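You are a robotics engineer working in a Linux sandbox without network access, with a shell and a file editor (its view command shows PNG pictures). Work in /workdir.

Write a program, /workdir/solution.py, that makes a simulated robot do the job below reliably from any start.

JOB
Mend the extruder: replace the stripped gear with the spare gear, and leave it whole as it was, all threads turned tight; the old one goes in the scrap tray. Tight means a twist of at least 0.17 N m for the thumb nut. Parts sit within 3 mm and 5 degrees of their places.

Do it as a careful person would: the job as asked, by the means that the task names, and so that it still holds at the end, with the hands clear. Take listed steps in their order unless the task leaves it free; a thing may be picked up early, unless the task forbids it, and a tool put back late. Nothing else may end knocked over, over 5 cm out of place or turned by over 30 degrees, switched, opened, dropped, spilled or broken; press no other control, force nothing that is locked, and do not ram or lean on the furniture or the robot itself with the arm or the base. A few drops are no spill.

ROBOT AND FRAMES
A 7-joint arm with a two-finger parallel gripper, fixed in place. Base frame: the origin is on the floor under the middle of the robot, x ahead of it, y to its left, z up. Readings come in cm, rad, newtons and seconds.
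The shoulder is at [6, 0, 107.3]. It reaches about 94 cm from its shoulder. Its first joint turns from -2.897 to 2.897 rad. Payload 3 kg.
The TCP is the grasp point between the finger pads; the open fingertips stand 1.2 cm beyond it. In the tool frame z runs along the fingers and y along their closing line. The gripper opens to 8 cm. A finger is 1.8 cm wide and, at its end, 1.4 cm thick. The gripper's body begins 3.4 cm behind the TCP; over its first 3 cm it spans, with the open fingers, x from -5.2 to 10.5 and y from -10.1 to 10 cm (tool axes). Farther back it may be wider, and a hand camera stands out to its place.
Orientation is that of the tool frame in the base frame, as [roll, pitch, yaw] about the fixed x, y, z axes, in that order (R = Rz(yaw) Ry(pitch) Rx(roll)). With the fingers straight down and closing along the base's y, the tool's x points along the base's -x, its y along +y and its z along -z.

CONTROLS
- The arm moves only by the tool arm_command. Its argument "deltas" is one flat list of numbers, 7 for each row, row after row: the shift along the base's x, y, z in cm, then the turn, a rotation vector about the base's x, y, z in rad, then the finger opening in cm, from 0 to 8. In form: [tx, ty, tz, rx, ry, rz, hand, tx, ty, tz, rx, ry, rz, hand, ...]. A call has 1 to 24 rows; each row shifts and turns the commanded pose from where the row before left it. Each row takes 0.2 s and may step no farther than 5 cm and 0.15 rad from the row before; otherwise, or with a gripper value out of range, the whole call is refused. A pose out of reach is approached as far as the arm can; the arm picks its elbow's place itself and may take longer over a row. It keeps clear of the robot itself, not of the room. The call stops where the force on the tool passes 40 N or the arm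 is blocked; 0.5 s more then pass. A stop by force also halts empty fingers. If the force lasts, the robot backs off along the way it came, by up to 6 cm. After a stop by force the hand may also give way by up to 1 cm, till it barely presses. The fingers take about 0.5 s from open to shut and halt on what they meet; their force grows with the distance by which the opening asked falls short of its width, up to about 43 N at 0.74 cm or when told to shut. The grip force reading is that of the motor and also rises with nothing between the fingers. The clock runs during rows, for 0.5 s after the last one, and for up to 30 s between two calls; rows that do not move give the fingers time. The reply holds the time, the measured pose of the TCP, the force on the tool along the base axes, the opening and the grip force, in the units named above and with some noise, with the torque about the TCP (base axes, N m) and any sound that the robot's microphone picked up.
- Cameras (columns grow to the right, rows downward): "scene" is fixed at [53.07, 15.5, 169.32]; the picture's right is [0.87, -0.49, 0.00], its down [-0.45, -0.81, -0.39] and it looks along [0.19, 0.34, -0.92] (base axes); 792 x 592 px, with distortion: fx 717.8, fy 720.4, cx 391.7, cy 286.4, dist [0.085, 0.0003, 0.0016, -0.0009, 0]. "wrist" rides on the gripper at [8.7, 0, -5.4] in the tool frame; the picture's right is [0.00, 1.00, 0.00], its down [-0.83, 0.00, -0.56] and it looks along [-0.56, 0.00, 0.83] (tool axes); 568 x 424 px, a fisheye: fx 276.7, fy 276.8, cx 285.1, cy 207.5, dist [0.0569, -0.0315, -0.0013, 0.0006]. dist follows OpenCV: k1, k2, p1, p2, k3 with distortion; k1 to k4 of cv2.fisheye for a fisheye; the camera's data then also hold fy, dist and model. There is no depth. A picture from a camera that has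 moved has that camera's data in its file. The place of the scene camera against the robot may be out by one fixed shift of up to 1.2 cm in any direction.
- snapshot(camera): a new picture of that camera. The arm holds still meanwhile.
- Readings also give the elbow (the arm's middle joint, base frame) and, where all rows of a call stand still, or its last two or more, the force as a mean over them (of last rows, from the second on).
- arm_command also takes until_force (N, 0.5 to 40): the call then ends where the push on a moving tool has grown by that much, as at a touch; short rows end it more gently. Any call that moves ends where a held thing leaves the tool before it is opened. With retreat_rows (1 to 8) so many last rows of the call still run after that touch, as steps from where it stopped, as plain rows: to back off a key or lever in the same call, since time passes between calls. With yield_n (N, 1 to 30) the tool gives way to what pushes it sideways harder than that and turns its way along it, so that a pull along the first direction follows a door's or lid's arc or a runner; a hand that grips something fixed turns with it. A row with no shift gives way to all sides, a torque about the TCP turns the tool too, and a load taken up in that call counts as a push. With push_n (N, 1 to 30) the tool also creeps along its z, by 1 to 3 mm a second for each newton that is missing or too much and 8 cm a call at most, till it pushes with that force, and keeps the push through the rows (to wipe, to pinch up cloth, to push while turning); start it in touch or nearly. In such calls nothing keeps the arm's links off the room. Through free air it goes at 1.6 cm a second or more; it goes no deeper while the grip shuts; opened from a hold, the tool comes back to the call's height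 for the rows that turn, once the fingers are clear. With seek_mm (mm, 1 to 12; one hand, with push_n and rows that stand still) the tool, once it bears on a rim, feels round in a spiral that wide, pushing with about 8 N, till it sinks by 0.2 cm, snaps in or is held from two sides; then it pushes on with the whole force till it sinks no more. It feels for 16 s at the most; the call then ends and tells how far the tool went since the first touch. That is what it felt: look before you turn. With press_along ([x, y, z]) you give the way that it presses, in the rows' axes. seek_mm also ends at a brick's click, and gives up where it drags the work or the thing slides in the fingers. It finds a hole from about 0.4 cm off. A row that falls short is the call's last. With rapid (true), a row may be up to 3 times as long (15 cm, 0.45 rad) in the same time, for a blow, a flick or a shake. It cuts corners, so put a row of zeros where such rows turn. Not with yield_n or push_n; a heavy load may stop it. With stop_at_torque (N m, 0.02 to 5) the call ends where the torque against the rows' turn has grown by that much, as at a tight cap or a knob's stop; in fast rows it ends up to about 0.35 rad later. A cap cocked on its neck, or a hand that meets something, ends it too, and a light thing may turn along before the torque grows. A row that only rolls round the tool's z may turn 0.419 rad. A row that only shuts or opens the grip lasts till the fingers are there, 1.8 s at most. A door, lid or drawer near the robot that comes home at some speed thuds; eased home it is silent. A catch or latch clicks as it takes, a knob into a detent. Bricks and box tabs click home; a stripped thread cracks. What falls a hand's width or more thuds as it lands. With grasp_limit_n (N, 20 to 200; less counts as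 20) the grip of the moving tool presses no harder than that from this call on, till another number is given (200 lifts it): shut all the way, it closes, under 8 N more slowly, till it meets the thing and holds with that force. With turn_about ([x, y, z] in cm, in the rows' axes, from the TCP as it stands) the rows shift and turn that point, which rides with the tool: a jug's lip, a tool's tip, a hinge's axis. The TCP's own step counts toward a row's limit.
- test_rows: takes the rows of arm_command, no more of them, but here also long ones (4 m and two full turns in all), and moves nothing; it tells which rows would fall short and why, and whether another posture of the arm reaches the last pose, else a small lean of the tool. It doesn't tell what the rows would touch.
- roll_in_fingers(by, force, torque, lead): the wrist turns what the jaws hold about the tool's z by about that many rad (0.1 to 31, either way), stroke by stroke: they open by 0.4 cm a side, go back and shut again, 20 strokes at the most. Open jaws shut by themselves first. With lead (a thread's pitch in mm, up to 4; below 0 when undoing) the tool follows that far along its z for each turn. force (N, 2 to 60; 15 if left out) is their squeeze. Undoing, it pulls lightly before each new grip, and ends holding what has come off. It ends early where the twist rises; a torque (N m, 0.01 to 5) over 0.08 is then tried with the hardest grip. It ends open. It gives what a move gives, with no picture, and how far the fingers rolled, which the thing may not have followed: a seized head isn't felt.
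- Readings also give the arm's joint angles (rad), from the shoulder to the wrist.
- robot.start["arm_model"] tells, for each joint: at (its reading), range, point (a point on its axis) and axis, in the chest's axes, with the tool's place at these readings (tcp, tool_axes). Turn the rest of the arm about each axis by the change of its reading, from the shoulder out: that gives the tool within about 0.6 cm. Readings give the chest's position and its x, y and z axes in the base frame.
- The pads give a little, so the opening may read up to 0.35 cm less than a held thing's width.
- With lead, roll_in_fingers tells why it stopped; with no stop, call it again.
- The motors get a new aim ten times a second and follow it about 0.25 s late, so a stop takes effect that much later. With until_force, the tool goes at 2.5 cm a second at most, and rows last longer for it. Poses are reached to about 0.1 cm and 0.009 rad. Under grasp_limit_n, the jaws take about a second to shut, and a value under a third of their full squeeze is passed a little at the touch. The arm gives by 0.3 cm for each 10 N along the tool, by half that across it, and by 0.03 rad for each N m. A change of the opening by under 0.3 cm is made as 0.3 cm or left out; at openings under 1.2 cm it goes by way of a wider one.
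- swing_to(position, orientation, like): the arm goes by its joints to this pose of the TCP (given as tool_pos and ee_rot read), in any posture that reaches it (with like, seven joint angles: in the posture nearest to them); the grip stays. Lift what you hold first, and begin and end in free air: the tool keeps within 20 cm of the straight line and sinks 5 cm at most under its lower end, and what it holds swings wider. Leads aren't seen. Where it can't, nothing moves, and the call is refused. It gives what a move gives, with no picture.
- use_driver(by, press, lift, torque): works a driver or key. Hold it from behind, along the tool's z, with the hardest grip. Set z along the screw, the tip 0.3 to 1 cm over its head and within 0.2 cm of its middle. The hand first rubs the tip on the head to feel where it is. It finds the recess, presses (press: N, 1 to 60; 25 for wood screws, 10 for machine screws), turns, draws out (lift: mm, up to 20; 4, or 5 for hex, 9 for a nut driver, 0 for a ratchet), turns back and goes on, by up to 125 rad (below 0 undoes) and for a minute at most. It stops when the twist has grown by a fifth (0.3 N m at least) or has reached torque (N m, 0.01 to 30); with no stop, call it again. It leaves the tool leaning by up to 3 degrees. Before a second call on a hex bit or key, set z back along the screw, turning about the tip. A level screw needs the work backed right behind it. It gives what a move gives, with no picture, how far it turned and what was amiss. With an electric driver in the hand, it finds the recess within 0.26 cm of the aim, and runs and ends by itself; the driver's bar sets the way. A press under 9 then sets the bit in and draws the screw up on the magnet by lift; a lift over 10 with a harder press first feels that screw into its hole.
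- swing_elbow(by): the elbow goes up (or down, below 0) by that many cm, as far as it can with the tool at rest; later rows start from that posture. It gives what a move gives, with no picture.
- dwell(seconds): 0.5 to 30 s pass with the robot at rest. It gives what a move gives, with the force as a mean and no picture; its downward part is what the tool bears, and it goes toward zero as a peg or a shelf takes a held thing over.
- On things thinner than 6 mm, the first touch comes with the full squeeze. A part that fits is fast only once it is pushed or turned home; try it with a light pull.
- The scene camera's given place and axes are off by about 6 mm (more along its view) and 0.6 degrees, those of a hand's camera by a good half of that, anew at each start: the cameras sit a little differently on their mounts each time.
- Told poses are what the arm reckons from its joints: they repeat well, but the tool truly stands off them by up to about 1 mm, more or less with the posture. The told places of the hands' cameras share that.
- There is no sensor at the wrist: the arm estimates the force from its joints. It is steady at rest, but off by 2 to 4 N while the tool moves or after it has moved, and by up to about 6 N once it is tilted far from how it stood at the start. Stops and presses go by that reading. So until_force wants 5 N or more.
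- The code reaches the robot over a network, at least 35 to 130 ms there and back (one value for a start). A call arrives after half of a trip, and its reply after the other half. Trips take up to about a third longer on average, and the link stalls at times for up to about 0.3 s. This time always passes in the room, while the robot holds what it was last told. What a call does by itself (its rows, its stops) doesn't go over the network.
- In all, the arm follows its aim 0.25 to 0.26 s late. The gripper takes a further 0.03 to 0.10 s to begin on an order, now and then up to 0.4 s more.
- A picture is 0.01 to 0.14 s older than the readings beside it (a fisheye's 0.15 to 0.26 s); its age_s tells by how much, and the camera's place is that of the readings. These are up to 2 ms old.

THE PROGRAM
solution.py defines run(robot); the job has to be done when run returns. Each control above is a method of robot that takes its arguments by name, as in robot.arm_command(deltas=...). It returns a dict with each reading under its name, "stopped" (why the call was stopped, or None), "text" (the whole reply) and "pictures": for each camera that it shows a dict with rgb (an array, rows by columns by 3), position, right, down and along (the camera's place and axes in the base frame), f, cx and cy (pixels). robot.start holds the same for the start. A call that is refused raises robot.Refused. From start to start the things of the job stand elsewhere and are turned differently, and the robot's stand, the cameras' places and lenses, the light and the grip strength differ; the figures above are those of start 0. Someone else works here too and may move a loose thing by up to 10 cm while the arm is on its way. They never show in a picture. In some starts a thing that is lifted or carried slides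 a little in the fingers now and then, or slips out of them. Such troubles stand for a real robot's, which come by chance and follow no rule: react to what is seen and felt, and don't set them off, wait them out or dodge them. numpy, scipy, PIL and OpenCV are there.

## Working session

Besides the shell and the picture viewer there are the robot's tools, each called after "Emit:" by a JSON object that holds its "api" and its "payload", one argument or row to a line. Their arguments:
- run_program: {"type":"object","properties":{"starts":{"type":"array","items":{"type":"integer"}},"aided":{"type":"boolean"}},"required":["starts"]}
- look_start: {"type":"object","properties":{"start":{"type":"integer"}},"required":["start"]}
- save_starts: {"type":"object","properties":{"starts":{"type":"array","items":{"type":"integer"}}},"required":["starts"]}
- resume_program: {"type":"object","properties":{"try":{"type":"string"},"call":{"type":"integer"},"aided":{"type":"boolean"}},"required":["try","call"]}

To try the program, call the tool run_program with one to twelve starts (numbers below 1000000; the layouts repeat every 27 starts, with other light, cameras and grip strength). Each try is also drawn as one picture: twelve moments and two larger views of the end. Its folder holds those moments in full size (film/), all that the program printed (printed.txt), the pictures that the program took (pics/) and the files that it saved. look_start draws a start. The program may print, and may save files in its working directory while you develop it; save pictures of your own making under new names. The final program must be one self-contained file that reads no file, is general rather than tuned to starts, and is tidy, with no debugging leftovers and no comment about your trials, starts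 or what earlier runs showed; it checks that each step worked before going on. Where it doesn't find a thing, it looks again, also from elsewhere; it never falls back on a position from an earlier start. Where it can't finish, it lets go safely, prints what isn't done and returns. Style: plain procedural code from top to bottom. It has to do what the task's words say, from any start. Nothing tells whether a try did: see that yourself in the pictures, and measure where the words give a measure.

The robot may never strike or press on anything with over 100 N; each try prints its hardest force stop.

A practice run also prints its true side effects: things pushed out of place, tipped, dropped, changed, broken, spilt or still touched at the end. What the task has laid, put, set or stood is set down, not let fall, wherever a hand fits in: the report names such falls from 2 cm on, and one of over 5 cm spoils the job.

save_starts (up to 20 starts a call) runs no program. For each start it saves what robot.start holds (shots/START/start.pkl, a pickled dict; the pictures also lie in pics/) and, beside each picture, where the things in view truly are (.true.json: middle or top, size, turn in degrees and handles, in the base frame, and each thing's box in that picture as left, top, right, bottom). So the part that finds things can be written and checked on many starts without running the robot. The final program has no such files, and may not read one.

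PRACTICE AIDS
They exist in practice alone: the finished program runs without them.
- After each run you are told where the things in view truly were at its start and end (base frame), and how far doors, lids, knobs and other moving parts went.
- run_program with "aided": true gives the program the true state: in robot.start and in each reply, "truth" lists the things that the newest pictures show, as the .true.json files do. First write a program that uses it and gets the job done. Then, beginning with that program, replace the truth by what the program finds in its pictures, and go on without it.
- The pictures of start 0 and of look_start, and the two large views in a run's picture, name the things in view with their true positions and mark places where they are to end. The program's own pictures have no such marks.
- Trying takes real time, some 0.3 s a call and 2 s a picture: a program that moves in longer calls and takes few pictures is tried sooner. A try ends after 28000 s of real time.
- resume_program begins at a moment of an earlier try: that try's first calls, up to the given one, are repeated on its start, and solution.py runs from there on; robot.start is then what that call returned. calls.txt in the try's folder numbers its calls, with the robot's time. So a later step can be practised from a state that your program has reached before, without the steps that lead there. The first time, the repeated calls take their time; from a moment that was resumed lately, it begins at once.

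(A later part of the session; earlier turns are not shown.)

```bash
cd /workdir; ls; wc -l src/*.py; cat dev/sh.sh; ls runs | tail -15
```

```text
__pycache__
build.sh
dev
pics
runs
shots
solution.py
src
src_v0
src_v1
src_v2
src_v3
src_v4
src_v5
src_v6
src_v7
src_v8
src_v9
start0
summ.py
   53 src/a_head.py
  132 src/b_pictures.py
  267 src/c_models.py
  170 src/d_motion.py
  254 src/e_bench.py
  135 src/f_finding.py
  246 src/g_handling.py
  266 src/h_fallen.py
  116 src/z_run.py
 1639 total
#!/bin/bash
# sh.sh run [first] [count]: the recovery lines of a trace
grep -E '>>|!!|ready|salvage|fallen\?|onseat.* 4 |done lay_down|touch.*(salvage|lay_down)' /workdir/runs/$1/trace.txt | grep -v 'salvage.* None$' | sed -E 's/array\(//g; s/np.float64//g; s/  +/ /g; s/Trying again: //; s/ foot [0-9.]+//; s/the commanded pose is now the measured one//' | tail -n +${2:-1} | head -${3:-40} | cut -c1-170
026_start151
026_start154
026_start218
027_start219
027_start221
027_start224
027_start227
027_start229
027_start230
027_start233
027_start234
027_start236
027_start238
027_start240
027_start242
```

```bash
cd /workdir; cat src/z_run.py; cat src/g_handling.py
```

```text
# ---------------------------------------------------------------- the job

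IN_THE_WAY = ["first nut", "second nut", "cover", "spacer", "bearing", "drive gear"]


def begin(robot):
    state.clear()
    state.update(robot=robot, mount=np.zeros(6), opening=8.0, held=None, fallen=None, edge=None, at={},
                 loose=set(), scrapped=False)
    state["fitted"] = {name: 0.0 for name in SEATS if name != "spare gear"}
    state["raised"] = {name: 0.0 for name in SEATS}
    take_reading(robot.start)
    aim_from_reading()
    camera = robot.start["pictures"]["wrist"]
    state["camera place"] = (np.array(camera["position"]) - state["tcp"]) @ state["tcp axes"]
    state["camera axes"] = np.array([camera["right"], camera["down"], camera["along"]]) @ state["tcp axes"]


def recover():
    """After a mishap, see what the hand still holds and get it clear."""
    if has_slipped():
        state["held"], state["fallen"] = None, state["tcp"].copy()
    if not state["held"] and state["opening"] == 0:
        set_grip(min(state["reading"]["grip_width"] + 1.2, 8))
    feel_to(max(CARRY, state["aim"][2]), 15)
    if not state["held"]:
        straighten()


def persist(step, *arguments):
    """Do a step, beginning it again after any mishap."""
    for attempt in range(12):
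        try:
            if attempt:
                recover()
            return step(*arguments)
        except Mishap as mishap:
            print(f"Trying again: {mishap}.")
    raise Trouble("the same step went wrong again and again")


def bring(name, deliver):
    """Take a part from wherever it is, and deliver it."""
    if state["fallen"] is not None:
        retrieve(name)
        if deliver is park:
            return
    if name in state["fitted"]:
        take_off(name)
    elif state["held"] != name:
        pick_up(name)
    deliver(name)


def get_ready():
    """Find the things, and bring the spare gear and the extruder into easy reach."""
    persist(get_to_know_bench)
    persist(need, "tray")
    persist(need, "spare gear")
    home = state["home"] = state["at"]["stand"].copy()
    too_far = max(radius_of(seat_of(name)) for name in ("first nut", "second nut")) - 79.0
    working_place = polar(radius_of(home) - max(too_far, 0), bearing_of(home), TABLE)
    state["at"]["stand"][:3] = working_place
    plan = plan_grip("spare gear")
    state["at"]["stand"][:3] = home[:3]
    if plan is None or plan[2]:
        persist(bring, "spare gear", park)
    persist(drag_stand, working_place)


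def get_rid_of_stripped_gear():
    """Scrap the stripped gear; should it get out of the hand's reach on its way, the extruder is built up all the same."""
    try:
        persist(bring, "stripped gear", scrap)
    except Trouble as trouble:
        if state["held"] or state["fallen"] is None:
            raise
        print(f"Going on, although {trouble}.")
        state["scrapped"], state["fallen"] = in_tray(state["fallen"]), None


def mend():
    get_ready()
    for name in IN_THE_WAY:
        persist(bring, name, park)
    get_rid_of_stripped_gear()
    for name in ["spare gear", *reversed(IN_THE_WAY)]:
        persist(bring, name, put_on)
    persist(drag_stand, state["home"])
    follow(line(polar(55, bearing_of(state["home"]), 104), bearing_of(state["home"]), 0.0))


def stand_down():
    """Put down whatever the hand holds, and get it clear."""
    recover()
    if state["held"]:
        (park if state["fallen"] is None else lay_down)(state["held"])
    rise()


def run(robot):
    begin(robot)
    try:
        mend()
    except (Trouble, Mishap) as trouble:
        print(f"Giving up: {trouble}.")
        try:
            persist(stand_down)
        except Trouble as trouble:
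            print(f"The hand is not clear: {trouble}.")
    left = [] if state["scrapped"] else ["the stripped gear is not in the tray"]
    left += [f"the {name} is not fitted" for name in ["spare gear", *IN_THE_WAY] if name not in state["fitted"]]
    left += [f"the {name} is not tight" for name in state["loose"]]
    print("Not done: " + "; ".join(left) + "." if left else "The extruder is mended.")

# ---------------------------------------------------------------- handling the parts

STROKE = 3.0                   # of the wrist, in turning a nut
THREAD = 0.6                   # how far a nut rises till it is free
LEAD = 0.1 / (2 * np.pi)       # of the nuts' thread, for each rad


def cover_hold():
    """Of the two ways to hold the cover, the one that is easier on the wrist."""
    return wrap(seat_heading("spacer", 0) - state["at"]["stand"][3])


def over_seat(name, hold):
    """Bring the hand over a part's seat, as the hand camera shows that from there."""
    seen = False
    for _ in range(6):
        place = np.array([*seat_of(name)[:2], CARRY])
        heading = bearing_of(place) + hold if "nut" in name else seat_heading(name, hold)
        if seen and np.linalg.norm(place - state["tcp"]) < 0.6:
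            return settle(place, heading, 0.0)
        travel(place, heading, 0.0, None if state["held"] else GRIPS[name][2])
        seen = sight(look(), "stand")
        if not seen:
            need("stand")
    raise Mishap("the extruder does not stay in its place")


def grasp(name, place, widths=None, force=25):
    """From over a part, go down round it and shut the fingers; they have to halt between two widths."""
    least, most = widths or (GRIPS[name][1] - 0.2, GRIPS[name][1] + 0.2)
    heading, lean = state["heading"], state["lean"]
    if feel_to(place[2]):
        raise Mishap(f"the fingers met something on their way to the {name}")
    settle(place, heading, lean)
    set_grip(0, force)
    if not least < state["reading"]["grip_width"] < most:
        raise Mishap(f"the fingers did not get hold of the {name}")
    state["least width"] = least - 0.4


def let_go(name):
    state["held"] = None
    set_grip(GRIPS[name][2])


def nut_stroke(name, angle, turn=0.38, **options):
    """Turn the gripped nut along its thread. Returns why that was stopped, if it was."""
    begin = state["heading"]
    stopped = follow(line(state["aim"] + angle * LEAD * UP, begin + angle, turn=turn), **options)
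    state["raised"][name] = np.clip(state["raised"][name] + LEAD * wrap(state["heading"] - begin), 0, THREAD)
    # A nut that is gripped off its middle pulls the hand aside by twice that much in half a turn.
    state["at"]["stand"][:2] += 0.5 * (state["tcp"] - state["aim"])[:2]
    return stopped


def regrip_nut(name, heading, force):
    opening = GRIPS[name][2] - 0.2
    place = seat_of(name) + (GRIPS[name][0] + state["raised"][name]) * UP
    back = line(place, heading, 0.0, opening, turn=0.38, rest=2)
    stopped = follow(line(opening=opening) + back + [(*back[-1][:3], 0)], grasp_limit_n=force)
    if stopped or abs(state["reading"]["grip_width"] - GRIPS[name][1]) > 0.2:
        raise Mishap(f"the fingers lost the {name}")


def undo_nut(name):
    """Turn the gripped nut, stroke by stroke, until it follows a light pull."""
    first = state["heading"]
    state["loose"].add(name)
    for _ in range(30):
        if nut_stroke(name, STROKE):
            raise Mishap(f"the {name} jammed")
        threaded, before = state["aim"], state["tcp"][2]
        if state["raised"][name] >= THREAD:
            for pull in (0.45, 1.0):
                move(threaded + pull * UP, step=0.2, rest=2)
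                if state["tcp"][2] - before < pull - 0.17:
                    break
            else:
                return
            move(threaded)
        regrip_nut(name, first, 30)
    raise Trouble(f"the {name} does not come off")


def do_up_nut(name):
    """Run the gripped nut down its stud, and turn it until it has twice stood a twist well over that asked.

    The torque reading is noisy, so a stop counts only once the nut has been turned down the whole thread.
    """
    first, firm = state["heading"], 0
    move(state["aim"] - 0.08 * UP)
    for _ in range(40):
        if firm == 0:
            stopped = nut_stroke(name, -STROKE, stop_at_torque=0.25)
        else:
            stopped = nut_stroke(name, -0.8, 0.05, stop_at_torque=0.33)
        if stopped and "torque" not in stopped:
            raise Mishap(f"the {name} jammed")
        firm = firm + 1 if stopped and state["raised"][name] < 0.005 else 0
        if firm == 3:
            return state["loose"].discard(name)
        regrip_nut(name, first, 200 if firm else 30)
    raise Mishap(f"the {name} does not come tight")


def take_off(name):
    over_seat(name, -STROKE / 2 if "nut" in name else cover_hold() if name == "cover" else holds_of(name)[0])
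    grasp(name, seat_of(name) + (GRIPS[name][0] + state["raised"][name]) * UP, force=60 if "nut" in name else 30)
    if "nut" in name:
        undo_nut(name)
    state["hold"] = state["heading"] - state["at"]["stand"][3] - state["fitted"].pop(name)
    state["held"] = name
    if feel_to(CARRY):
        raise Mishap(f"the {name} sticks on its way up")


def lost(name):
    """Count a part as fallen, at its last place."""
    state["fallen"] = state["at"].pop(name)[:3]
    return Mishap(f"the {name} does not stand where the hand can take it")


def pick_up(name):
    """Take a part from the table, once two looks in a row agree about its place."""
    seen, before = find(name), np.zeros(3)
    for _ in range(5):
        plan = seen and plan_grip(name)
        if not plan:
            break
        place, heading, lean = plan
        travel(place + 6 * UP, heading, lean, GRIPS[name][2])
        if np.linalg.norm(place - before) < 0.5:
            grasp(name, place)
            return state.update(held=name, hold=heading - state["at"].pop(name)[3])
        seen, before = sight(look(), name) or find(name), place
    raise lost(name)


def feel_for_table(z, slack):
    """Lower the held part until it touches, which it has to do within some slack over a height of the TCP."""
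    if feel_to(z + slack):
        obstacle = [mark(disc(1.5, state["tcp"][:2]), TABLE + 2, "obstacle")]
        state["heights"] = np.maximum(state["heights"], heights_of(obstacle))
        raise Mishap(f"something lies where the {state['held']} was to be set down")
    feel_to(max(z - 0.8, lowest_height(state["lean"]) - 0.1), 5, 0.13)


def park(name):
    """Set the held part down on bare table."""
    lean = state["lean"] if abs(state["lean"]) > 0.1 else 0.0
    plan = plan_parking(name, lean)
    if plan is None:
        raise Trouble(f"there is no room on the table for the {name}")
    place, heading = plan
    travel(place + 6 * UP, heading, lean, None)
    feel_for_table(place[2], 1.2)
    let_go(name)
    note(name, [*(place - grip_offset(name, heading, lean))[:2], TABLE, heading - state["hold"]])
    move(state["aim"] + 6 * UP, step=2.0, rest=3)
    if not sight(look(), name) and not find(name):
        raise lost(name)


def scrap(name):
    """Lay the held gear in the tray."""
    need("tray")
    plan = plan_scrapping()
    if plan is None:
        raise Trouble("the tray is out of reach")
    place, heading = plan
    travel(place + 6 * UP, heading, 0.0, None)
    tray = state["at"]["tray"]
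    if not sight(look(), "tray") or np.linalg.norm(state["at"]["tray"][:2] - tray[:2]) > 0.5:
        raise Mishap("the tray has moved")
    if feel_to(place[2] + 1.2):
        raise Mishap("the hand does not get down to the tray")
    feel_to(place[2] - 0.3, 5, 0.2)
    let_go(name)
    move(state["aim"] + 6 * UP, step=2.0, rest=3)
    laid = [*place[:2], TABLE + TRAY_FLOOR, heading - state["hold"]]
    pose, share = fit_pose([among_others(look(), name, TABLE + 2.5)], name, laid, (4, 3.5, 2, 2))
    if share < 0.3 or not in_tray(pose):
        state["fallen"] = place
        if locate(name) is None or not in_tray(state["fallen"]):
            raise Mishap(f"the {name} is not in the tray")
    state.update(scrapped=True, fallen=None)


def thread_on(name):
    """From over its seat, feel the held part down its axle or stud, and its teeth into mesh."""
    heading, nut = state["heading"], "nut" in name
    home = seat_of(name) + (GRIPS[name][0] + THREAD * nut) * UP
    tip = TABLE + (11.0 if nut or name == "cover" else 9.8) + GRIPS[name][0]
    misses = [(0, 0), (0.08, 0), (-0.08, 0), (0, 0.08), (0, -0.08), (0.16, 0), (-0.16, 0)]
    turns = [0, 1, -1, 2, -2, 3, -3]
    pitch = 2 * np.pi / (28 if name == "spare gear" else 32)
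    feel_to(tip + 0.4)
    while misses and turns:
        settle(np.array([*(home[:2] + turned(misses[0], heading)), state["aim"][2]]), heading + turns[0] * pitch / 7, 0.0)
        if not feel_to(home[2] - 0.7, 6, 0.25):
            break
        short = state["tcp"][2] - home[2]
        if short < 0.2:
            return turns[0] * pitch / 7
        (turns if "gear" in name and short < 1.3 else misses).pop(0)
        move(np.array([*state["aim"][:2], state["aim"][2] + 0.35]))
    return None


def is_seated(views, name):
    raised = height_on_seat(views, name)
    return raised is not None and raised < 0.5


def put_on(name):
    """Put the held part in its place on the extruder."""
    turn, nut = None, "nut" in name
    if abs(state["lean"]) < 0.1:
        over_seat(name, STROKE / 2 if nut else state["hold"])
        turn = thread_on(name)
    if turn is None:
        feel_to(CARRY, 12)
        park(name)
        raise Mishap(f"the {name} has to be gripped anew")
    state["fitted"][name], state["raised"][name], state["held"] = turn, THREAD * nut, None
    if nut:
        do_up_nut(name)
    let_go(name)
    move(np.array([*state["aim"][:2], CARRY]), step=2.5, rest=3)
    if not nut and not is_seated([look()], name) and not is_seated(look_round(seat_of(name)), name):
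        raise Mishap(f"the {name} does not sit in its place")


def drag_stand(goal):
    """Slide the whole extruder over the table by its cover."""
    if np.linalg.norm(goal[:2] - state["at"]["stand"][:2]) < 0.8:
        return
    over_seat("cover", cover_hold())
    grasp("cover", seat_of("cover") + GRIPS["cover"][0] * UP, force=30)
    move(state["aim"] + (*(goal[:2] - state["at"]["stand"][:2]), 0), step=0.3, rest=2)
    let_go("cover")
    state["at"]["stand"][:2] = goal[:2]
    need("stand")
    if np.linalg.norm(goal[:2] - state["at"]["stand"][:2]) > 0.8:
        raise Mishap("the extruder did not follow the hand")
```

```bash
cd /workdir; cat src/a_head.py src/d_motion.py src/e_bench.py
```

```text
"""Mend the extruder: take it apart, scrap the stripped gear, build it up again with the spare.

Lengths are in cm, angles in rad, places in the robot's base frame. A pose is (x, y, z, yaw).
A heading is the direction in which the hand camera faces while the fingers point down.
"""
import cv2
import numpy as np
from scipy import ndimage
from scipy.spatial.transform import Rotation

TABLE = 76.0
SHOULDER = np.array([6.0, 0.0])
PLATE = 5.6                    # top of the stand's yellow plate over the table
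TRAY_FLOOR = 0.4
CARRY = 91.0                   # at this height of the TCP a held part clears the extruder
UP = np.array([0.0, 0.0, 1.0])

state = {}


class Trouble(Exception):
    """The job cannot go on."""


class Mishap(Exception):
    """A step went wrong and has to be done again."""


def unit(angle):
    return np.array([np.cos(angle), np.sin(angle)])


def wrap(angle, period=2 * np.pi):
    return (angle + period / 2) % period - period / 2


def turned(points, angle):
    c, s = np.cos(angle), np.sin(angle)
    return np.asarray(points, float) @ np.array([[c, s], [-s, c]])


def bearing_of(xy):
    xy = np.asarray(xy)
    return np.arctan2(xy[..., 1] - SHOULDER[1], xy[..., 0] - SHOULDER[0])


def radius_of(xy):
    return np.linalg.norm(np.asarray(xy)[..., :2] - SHOULDER, axis=-1)


def polar(radius, bearing, z):
    return np.array([*(SHOULDER + radius * unit(bearing)), z])


# ---------------------------------------------------------------- moving the arm

def tool_axes(heading, lean=0.0):
    """Fingers down and the camera facing along the heading; a lean tips the fingers forward."""
    return Rotation.from_euler("yz", [-lean, heading]).as_matrix() @ np.diag([-1.0, 1.0, -1.0])


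def wrist_turn(heading, places):
    """How far a heading turns the wrist's last joint from the middle of its range."""
    return wrap(heading - bearing_of(places) - np.pi / 4)


def wrist_of(places, heading, lean):
    """Where the forearm ends, with the TCP at each of these places."""
    along = tool_axes(heading, lean)[:, 2]
    outward = (places - (*SHOULDER, 0)) * (1, 1, 0)
    outward = outward - (outward @ along)[..., None] * along
    return places - 21.4 * along - 8.8 * outward / np.linalg.norm(outward, axis=-1, keepdims=True)


def overreach(places, heading, lean):
    """How much too short the arm is for each of these places."""
    return np.linalg.norm(wrist_of(places, heading, lean) - (*SHOULDER, 107.3), axis=-1) - 70.8


def within_reach(places, heading, lean):
    return (overreach(places, heading, lean) < 0) & (radius_of(places) > 38) & (abs(wrist_turn(heading, places)) < 2.6)


def take_reading(reply):
    state["reading"] = reply
    state["tcp"] = np.array(reply["tool_pos"], float)
    state["tcp axes"] = Rotation.from_euler("xyz", reply["ee_rot"]).as_matrix()
    return reply


def heading_of(axes):
    return np.arctan2(-axes[0, 1], axes[1, 1])


def aim_from_reading():
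    """Take the measured pose for the commanded one, as the robot does after a stop."""
    axes = state["tcp axes"]
    state["aim"], state["aim axes"], state["heading"] = state["tcp"].copy(), axes, heading_of(axes)
    state["lean"] = np.arctan2(axes[:2, 2] @ unit(state["heading"]), -axes[2, 2])


def line(place=None, heading=None, lean=None, opening=None, step=4.0, turn=0.135, rest=0):
    """Waypoints from the commanded pose straight to another, and so many more that rest there."""
    place = state["aim"] if place is None else place
    heading = state["heading"] if heading is None else heading
    swing = (wrist_turn(heading, place) - wrist_turn(state["heading"], state["aim"])
             + wrap(bearing_of(place) - bearing_of(state["aim"])))
    begin = np.array([*state["aim"], state["heading"], state["lean"]])
    way = np.array([*(place - state["aim"]), swing, 0 if lean is None else lean - state["lean"]])
    count = int(np.ceil(max(np.linalg.norm(way[:3]) / step, np.linalg.norm(way[3:]) / turn, 1)))
    poses = [begin + way * min(k / count, 1) for k in range(1, count + rest + 1)]
    return [(pose[:3], pose[3], pose[4], state["opening"] if opening is None else opening) for pose in poses]


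def has_slipped():
    return state["held"] and state["reading"]["grip_width"] < state["least width"]


def follow(waypoints, **options):
    """Run one row for each (place, heading, lean, opening). Returns why it was stopped, if it was."""
    for first in range(0, len(waypoints), 24):
        begin, rows = state["aim"], []
        for place, heading, lean, opening in waypoints[first:first + 24]:
            shift = np.round(place - state["aim"], 2)
            turn = np.round(Rotation.from_matrix(tool_axes(heading, lean) @ state["aim axes"].T).as_rotvec(), 3)
            rows += [*shift, *turn, opening]
            state["aim"] = state["aim"] + shift
            state["aim axes"] = Rotation.from_rotvec(turn).as_matrix() @ state["aim axes"]
            state.update(heading=heading, lean=lean, opening=opening)
        try:
            reply = take_reading(state["robot"].arm_command(deltas=[float(value) for value in rows], **options))
        except state["robot"].Refused as refusal:
            aim_from_reading()
            raise Mishap(f"a move was refused: {refusal}")
        stopped = reply["stopped"] or next((key for key in reply if key.startswith("out of reach")), None)
        if stopped:
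            way = state["aim"] - begin
            if "row's line" in stopped and way @ way > 1e-4:
                state["aim"] = begin + way * ((state["tcp"] - begin) @ way) / (way @ way)
            else:
                aim_from_reading()
        if has_slipped():
            raise Mishap(f"the {state['held']} slipped from the fingers")
        if stopped:
            return stopped
    return None


def move(place=None, heading=None, lean=None, opening=None, **pace):
    """A move through free air."""
    stopped = follow(line(place, heading, lean, opening, **pace))
    if stopped:
        raise Mishap("the arm was stopped: " + stopped)


def settle(place, heading, lean):
    """Go to a pose nearby, and make up for what the arm falls short of it."""
    move(place, heading, lean, step=1.0, rest=2)
    aim_from_reading()
    move(place, heading, lean, rest=2)


def feel_to(z, force=8.0, step=0.5):
    """Go straight up or down to a height. Returns whether something was in the way."""
    return bool(follow(line(np.array([*state["aim"][:2], z]), step=step), until_force=force))


def set_grip(opening, force=25):
    follow(line(opening=opening), grasp_limit_n=force)


def rise():
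    if state["aim"][2] < CARRY - 0.3:
        move(np.array([*state["aim"][:2], CARRY]), step=2.5)


def straighten():
    """Get the empty hand up and a little back, with the fingers straight down."""
    rise()
    move(polar(min(radius_of(state["aim"]), 72), bearing_of(state["aim"]), state["aim"][2]), None, 0.0)


def travel(place, heading, lean, opening):
    """Up, across, and with care down to a pose."""
    far = np.linalg.norm(place[:2] - state["aim"][:2]) > 1.5 or abs(wrap(heading - state["heading"])) > 0.3
    step = 1.6 if state["held"] else 4.0
    if far:
        rise()
    level = max(place[2], min(state["aim"][2], CARRY))
    if far and (state["held"] or max(abs(lean), abs(state["lean"])) > 0.1):
        move(np.array([*turning_place(place[:2], heading, lean), level]), step=step)
        move(None, heading, lean)
    move(np.array([*place[:2], level]), heading, lean, opening, step=step, rest=2)
    if state["aim"][2] > place[2] + 0.3 and feel_to(place[2]):
        raise Mishap("something is in the hand's way")
    settle(place, heading, lean)


def look():
    view = make_view(state["robot"].snapshot(camera="wrist")["pictures"]["wrist"], state["reading"]["grip_width"])
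    view["hand"] = np.array([*state["tcp"], heading_of(state["tcp axes"])])
    return view


def unfold(bearing):
    """Face along a bearing, high over the bench, with the wrist unwound and the elbow up.

    An arm that is caught behind the mast on the robot's stand goes round that, and in over the shoulder.
    """
    robot, place, wrist = state["robot"], polar(50, bearing, 106), state["reading"]["joint angles"][6]
    follow([(state["aim"], state["heading"] + turn, state["lean"], 8.0) for turn in np.linspace(0, wrist, 24)])
    way = [*(place - state["aim"]).tolist(), 0, 0, 0, 8.0]
    if bearing_of(state["aim"]) > 1.9 and "would fall short" in robot.test_rows(deltas=way):
        for radius, side, z in ((48, 2.35, 112), (48, 2.7, 112), (42, 3.05, 118), (10, 3.1, 138), (10, 2, 138), (12, 1, 138)):
            follow(line(polar(radius, side, z), side))
    follow(line(place, bearing, 0.0))
    try:
        take_reading(robot.swing_to(
            position=place.tolist(), orientation=Rotation.from_matrix(tool_axes(bearing)).as_euler("xyz").tolist(),
            like=[float(bearing), 0, 0, 2.1, 0, 1.0, 0]))
        aim_from_reading()
    except robot.Refused:
        move(place, bearing, 0.0)

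# ---------------------------------------------------------------- the bench

CELL = 0.5                     # of the bench's maps


def find_table_edge(views, centre):
    """The table's front edge as (normal, distance), or None.

    The floor is wooden as well, but only on the table do the views agree about the grain.
    """
    grid = make_grid(centre, 45, 0.25)
    grains, weights = [], []
    for view in views:
        tint, seen = plan_view(view, view["tint"] * np.float32([4, 4, 1]), grid, TABLE)
        wood = plan_view(view, likeness(view, "wood"), grid, TABLE)[0] > 0.1
        weights.append(cv2.erode(seen * wood, np.ones((5, 5)))[..., None])
        grains.append(smoothed(tint, weights[-1], 1.5) - smoothed(tint, weights[-1], 8))
    grains, weights = np.array(grains), np.array(weights)
    count = weights.sum(0)
    squares = ((grains - (grains * weights).sum(0) / np.maximum(count, 1)) ** 2 * weights).sum(0)
    known = count[..., 0] >= 2
    discord = np.log(np.clip((squares / np.maximum(count - 1, 1)).sum(-1)[known], 1e-4, 5e-3))
    best = (0.0, None)
    for angle in bearing_of(centre) + np.radians(np.arange(-85, 85, 0.5)):
        depth = grid[known] @ unit(angle)
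        slot = ((depth - depth.min()) / 0.25).astype(int)
        before = np.cumsum(np.bincount(slot))
        excess = np.cumsum(np.bincount(slot, discord - discord.mean()))
        split = excess / np.sqrt(before * (len(slot) - before) + 1) / discord.std()
        if split.max() > best[0]:
            best = (split.max(), (unit(angle), depth.min() + 0.25 * split.argmax()))
    return best[1] if best[0] > 0.4 else None


def carve_heights(views, grid):
    """How high things may stand at each place: all is empty through which some view sees wood."""
    woods = [cv2.morphologyEx((likeness(view, "wood") > 0.4) * view["usable"], cv2.MORPH_OPEN, np.ones((6, 6)))
             for view in views]
    standing = np.ones(grid.shape[:2], bool)
    heights = np.zeros(grid.shape[:2])
    for z in np.arange(0.0, 18.0, 1.0):
        standing &= sum(plan_view(view, wood, grid, TABLE + z)[0] for view, wood in zip(views, woods)) == 0
        heights[standing] = z + 1
    return heights


def map_bench(views, centre):
    """Note how high things stand round a place, and how far each place lies from the table's edge."""
    grid = make_grid(centre, 50, CELL)
    heights = carve_heights(views, grid)
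    leaning_back = 7 + 2 * CELL * ndimage.distance_transform_edt(heights > 0)
    state.update(grid=grid, heights=np.minimum(heights, leaning_back))
    state["edge"] = find_table_edge(views, centre) or state["edge"]
    for name, pose in state["at"].items():
        clear_map(name, pose)


def cells(points):
    """The column and the row of the bench's maps for each point."""
    steps = np.round((points[..., :2] - state["grid"][0, 0]) / CELL).astype(np.int32)
    return np.clip(steps, 0, len(state["grid"]) - 1)


def heights_of(shape):
    heights = np.zeros_like(state["heights"])
    for outline, _, high, top, _ in sorted(shape, key=lambda prism: prism[2]):
        cv2.fillPoly(heights, [cells(outline)], TRAY_FLOOR if top == "inside" else high - TABLE)
        cv2.polylines(heights, [cells(outline)], True, high - TABLE)
    return heights


def clear_map(name, pose):
    """Take what the survey made of a thing off the map, as its own shape stands in for that."""
    distance = CELL * ndimage.distance_transform_edt(heights_of(placed(shape_of(name), pose)) == 0)
    state["heights"][distance <= (3.0 if name == "stand" else 1.5)] = 0


def note(name, pose):
    state["at"][name] = np.array(pose)
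    clear_map(name, pose)


def free_room(without=None, booked=(), headroom=0.7, tallest=np.inf):
    """For each level over the table and each place, the distance sideways to whatever comes near that level."""
    shapes = [placed(shape_of(name), pose) for name, pose in state["at"].items() if name != without]
    heights = np.max([np.minimum(state["heights"], tallest), *map(heights_of, [*shapes, *booked])], axis=0)
    taken = [heights > max(level - headroom, 0) for level in np.arange(0, 16, CELL)]
    distance = ndimage.distance_transform_edt
    return CELL * np.array([distance(~mask) - distance(mask) for mask in taken])


def hand_points(heading, lean, opening):
    """The corners of the hand, from the TCP."""
    fingers = [(x, side * (opening / 2 + y), z) for side in (-1, 1) for x in (-0.9, 0.9)
               for y, z in ((0, 1.2), (1.4, 1.2), (2.6, -0.5), (4.0, -1.8))]
    body = [(x, y, -3.4) for x in (-4.1, -2, 0, 2, 4.1) for y in np.linspace(-10.1, 10.1, 11)]
    stalk = [(x, y, -3.4) for x in (-5.2, 6.3, 8.4, 10.5) for y in (-2.5, 0, 2.5)]
    wrist = [(5 * x, 5 * y, z) for x, y in ((-1, 0), (1, 0), (0, -1), (0, 1)) for z in (-8, -13, -18, -23)]
    return np.array(fingers + body + stalk + wrist) @ tool_axes(heading, lean).T


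def lowest_height(lean):
    """How low the TCP can go before some part of the hand meets the table."""
    points = hand_points(0, lean, 0)
    return TABLE + np.max(0.1 + 0.04 * np.hypot(points[:, 0], points[:, 2]) - points[:, 2])


def room_at(room, points):
    columns, rows = np.moveaxis(cells(points), -1, 0)
    levels = np.floor((points[..., 2] - TABLE) / CELL).astype(int)
    return np.where(levels < 0, -5, room[np.clip(levels, 0, len(room) - 1), rows, columns])


def clearance(room, places, heading, lean, opening):
    """How far the hand stays from everything, with the TCP at each of these places; leaning back, the forearm too."""
    free = room_at(room, places[..., None, :] + hand_points(heading, lean, opening)).min(-1)
    if lean < -0.4:
        wrist = wrist_of(places, heading, lean)
        for part in (0, 0.1, 0.2):
            free = np.minimum(free, room_at(room, wrist + part * ((*SHOULDER, 125) - wrist) - 7.5 * UP) - 5)
    return free


def grip_offset(name, heading, lean):
    """From a part's foot to the TCP that holds it."""
    fingertips = GRIPS[name][0] - 1.2 + 0.9 * abs(np.sin(lean))
    return fingertips * UP - 1.2 * tool_axes(heading, lean)[:, 2]


def holds_of(name):
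    """The turns of the hand against a part in which it can be held; on a gear, each pad meets two teeth."""
    if name in ("stripped gear", "spare gear"):
        return np.radians([quarter + side for quarter in range(0, 360, 90) for side in (-15, 15)])
    return np.arange(0, 2 * np.pi - 0.01, {"cover": np.pi}.get(name, np.pi / 16))


def seat_heading(name, hold):
    """The heading, along the stand, in which a part so held is turned as it belongs."""
    stand = state["at"]["stand"]
    half_turn = np.pi * (abs(wrist_turn(stand[3], stand)) > np.pi / 2)
    return stand[3] + half_turn + (wrap(hold - half_turn, TURNS[name][0]) if name in TURNS else 0)


def plan_grip(name):
    """The place, heading and lean for taking a part from the table; upright, unless it lies too far for that."""
    pose, room, best = state["at"][name], free_room(name), (0.4, None)
    for lean in (0.0, -0.3, 0.25, -0.45, -0.6):
        for hold in holds_of(name):
            heading = pose[3] + hold
            place = pose[:3] + grip_offset(name, heading, lean)
            seatable = lean or abs(wrist_turn(seat_heading(name, hold), seat_of(name))) < 2.7
            if within_reach(place, heading, lean) and seatable:
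                free = min(clearance(room, place, heading, lean, GRIPS[name][2]), 2.5)
                score = free + 1 - 0.1 * abs(wrap(heading - state["heading"]))
                if free > 0.4 and score > best[0]:
                    best = (score, (place, heading, lean))
        if best[1]:
            return best[1]
    return None


def risk_at(room, points):
    """How much each place lies over other things or near the table's edge."""
    columns, rows = np.moveaxis(cells(points), -1, 0)
    inland = points @ state["edge"][0] - state["edge"][1]
    return np.clip(1 - room[0, rows, columns] / 2.5, 0, 1) + np.clip(1 - inland / 5, 0, 2)


def risk_of_ways(room, begin, ends):
    points = begin + np.linspace(0, 1, 16)[:, None, None] * (ends - begin)
    return risk_at(room, points).mean(0) * np.linalg.norm(ends - begin, axis=1)


def turning_place(end, heading, lean):
    """A place over bare table by way of which the hand goes to another, and where it has the reach to turn."""
    room, begin = free_room(), state["aim"][:2]
    spots = make_grid((begin + end) / 2, 22, 1.0).reshape(-1, 2)
    spots = spots[radius_of(spots) > 42]
    turning = [(state["heading"], state["lean"])] + [waypoint[1:3] for waypoint in line(None, heading, lean, turn=0.3)]
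    short = np.max([overreach(np.c_[spots, np.full(len(spots), CARRY)], *way) + 0.4 + abs(way[1]) for way in turning], axis=0)
    costs = sum(risk_of_ways(room, place, spots) + 0.25 * np.linalg.norm(spots - place, axis=1) for place in (begin, end))
    return spots[np.argmin(costs + 6 * risk_at(room, spots) + 1000 * np.maximum(short, 0))]


def best_parking(name, booked, thrifty, lean=0.0, shift=0.0, berth=0.0):
    """The place and heading for setting a part down on bare table, or None.

    It is near the stand and far from the edge and from other things; to be thrifty, it is at the end of the reach.
    The shift is how far the part's middle is ahead of the fingers; the berth, the room that it needs to tumble.
    A cover that is held aslant is set down so that it can be gripped either way round.
    """
    room, seat, best = free_room(booked=booked), seat_of(name), (-np.inf, None)
    spots = make_grid(seat, 40, 1.0).reshape(-1, 2)
    costs = 0.5 * np.linalg.norm(spots - seat[:2], axis=1) + 1.2 * risk_of_ways(room, seat[:2], spots)
    outline = np.vstack([prism[0] for prism in SHAPES[name]])
    outline = outline[::1 + len(outline) // 80] + (shift, 0)
    for heading in np.arange(0, 2 * np.pi, np.pi / 12):
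        places = np.c_[spots, np.full(len(spots), TABLE)] + grip_offset(name, heading, lean)
        places[:, 2] = np.maximum(places[:, 2], lowest_height(lean))
        near = within_reach(places, heading, lean) & (radius_of(places) < 78.5 + 1.2 * np.sin(lean))
        grips = {(heading, lean), (heading, 0.0)}
        if name == "cover" and lean:
            grips.add((heading + np.pi, 0.0))
            near &= abs(wrist_turn(heading + np.pi, places)) < 2.4
        places = places[near]
        rim = places[:, None, :2] + turned(outline, heading)
        columns, rows = np.moveaxis(cells(rim), -1, 0)
        free = np.min([room[0, rows, columns].min(-1), *(clearance(room, places, *grip, GRIPS[name][2]) for grip in grips)], axis=0)
        inland = ((rim + places[:, None, :2]) / 2 @ state["edge"][0]).min(-1) - state["edge"][1]
        score = (6 * np.minimum(free, 2.5) + 1.5 * np.minimum(inland, 9) - 1.5 * abs(wrist_turn(heading, places))
                 + 2 * np.clip([room_at(room, places * (1, 1, 0) + (TABLE + 4) * UP), inland], 0, berth).sum(0)
                 - costs[near] - 2 * np.maximum(radius_of(places) - 75, 0))
        if thrifty:
            score = 0.1 * score + radius_of(rim).mean(-1) - 2 * free
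        score[(free < 1.0) | (inland < 0)] = -np.inf
        if len(score) and score.max() > best[0]:
            best = (score.max(), (places[score.argmax()], heading))
    return best[1]


def plan_parking(name, *manner):
    """Where to set the held part down, so that there is room for the spare's grip and for the parts yet to come off."""
    fingers = [mark(slab(0.9, 4.6, 0.1), 0.1, "fingers")]
    spare = "spare gear" in state["at"] and plan_grip("spare gear")
    by_size = ("cover", "drive gear", "spare gear", "stripped gear", "first nut", "second nut", "bearing", "spacer")
    to_come = state["fitted"].keys() - {"stripped gear"} if "stripped gear" in state["fitted"] else ()
    for thrifty, others in ((False, to_come), (True, to_come), (True, ())):
        booked, plans = [placed(fingers, (*spare[0][:2], TABLE, spare[1]))] if spare and others else [], {}
        for part in by_size:
            if part == name or part in others:
                plans[part] = best_parking(part, booked, thrifty, *(manner if part == name else ()))
                if plans[part] is None:
                    break
                booked.append(placed(SHAPES[part] + fingers, (*plans[part][0][:2], TABLE, plans[part][1])))
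        else:
            return plans[name]
    return None


def plan_scrapping():
    """The place and heading for letting the stripped gear go in the tray, as low as the hand fits in."""
    tray, room, best = state["at"]["tray"], free_room("tray"), (-np.inf, None)
    spots = tray[:2] + turned(make_grid((0, 0), 0.8, 0.8).reshape(-1, 2), tray[3])
    for gap in (0.0, 0.5, 1.0):
        places = np.c_[spots, np.full(len(spots), TABLE + TRAY_FLOOR + GRIPS["stripped gear"][0] + gap)]
        for heading in tray[3] + np.arange(0, 2 * np.pi, np.pi / 12):
            score = (np.minimum(clearance(room, places, heading, 0.0, 3.0), 2.5) - 1.2 * gap
                     - 0.4 * np.linalg.norm(spots - tray[:2], axis=1) - 0.1 * abs(wrap(heading - state["heading"])))
            score[~within_reach(places, heading, 0.0)] = -np.inf
            if score.max() > best[0]:
                best = (score.max(), (places[score.argmax()], heading))
    return best[1]
```

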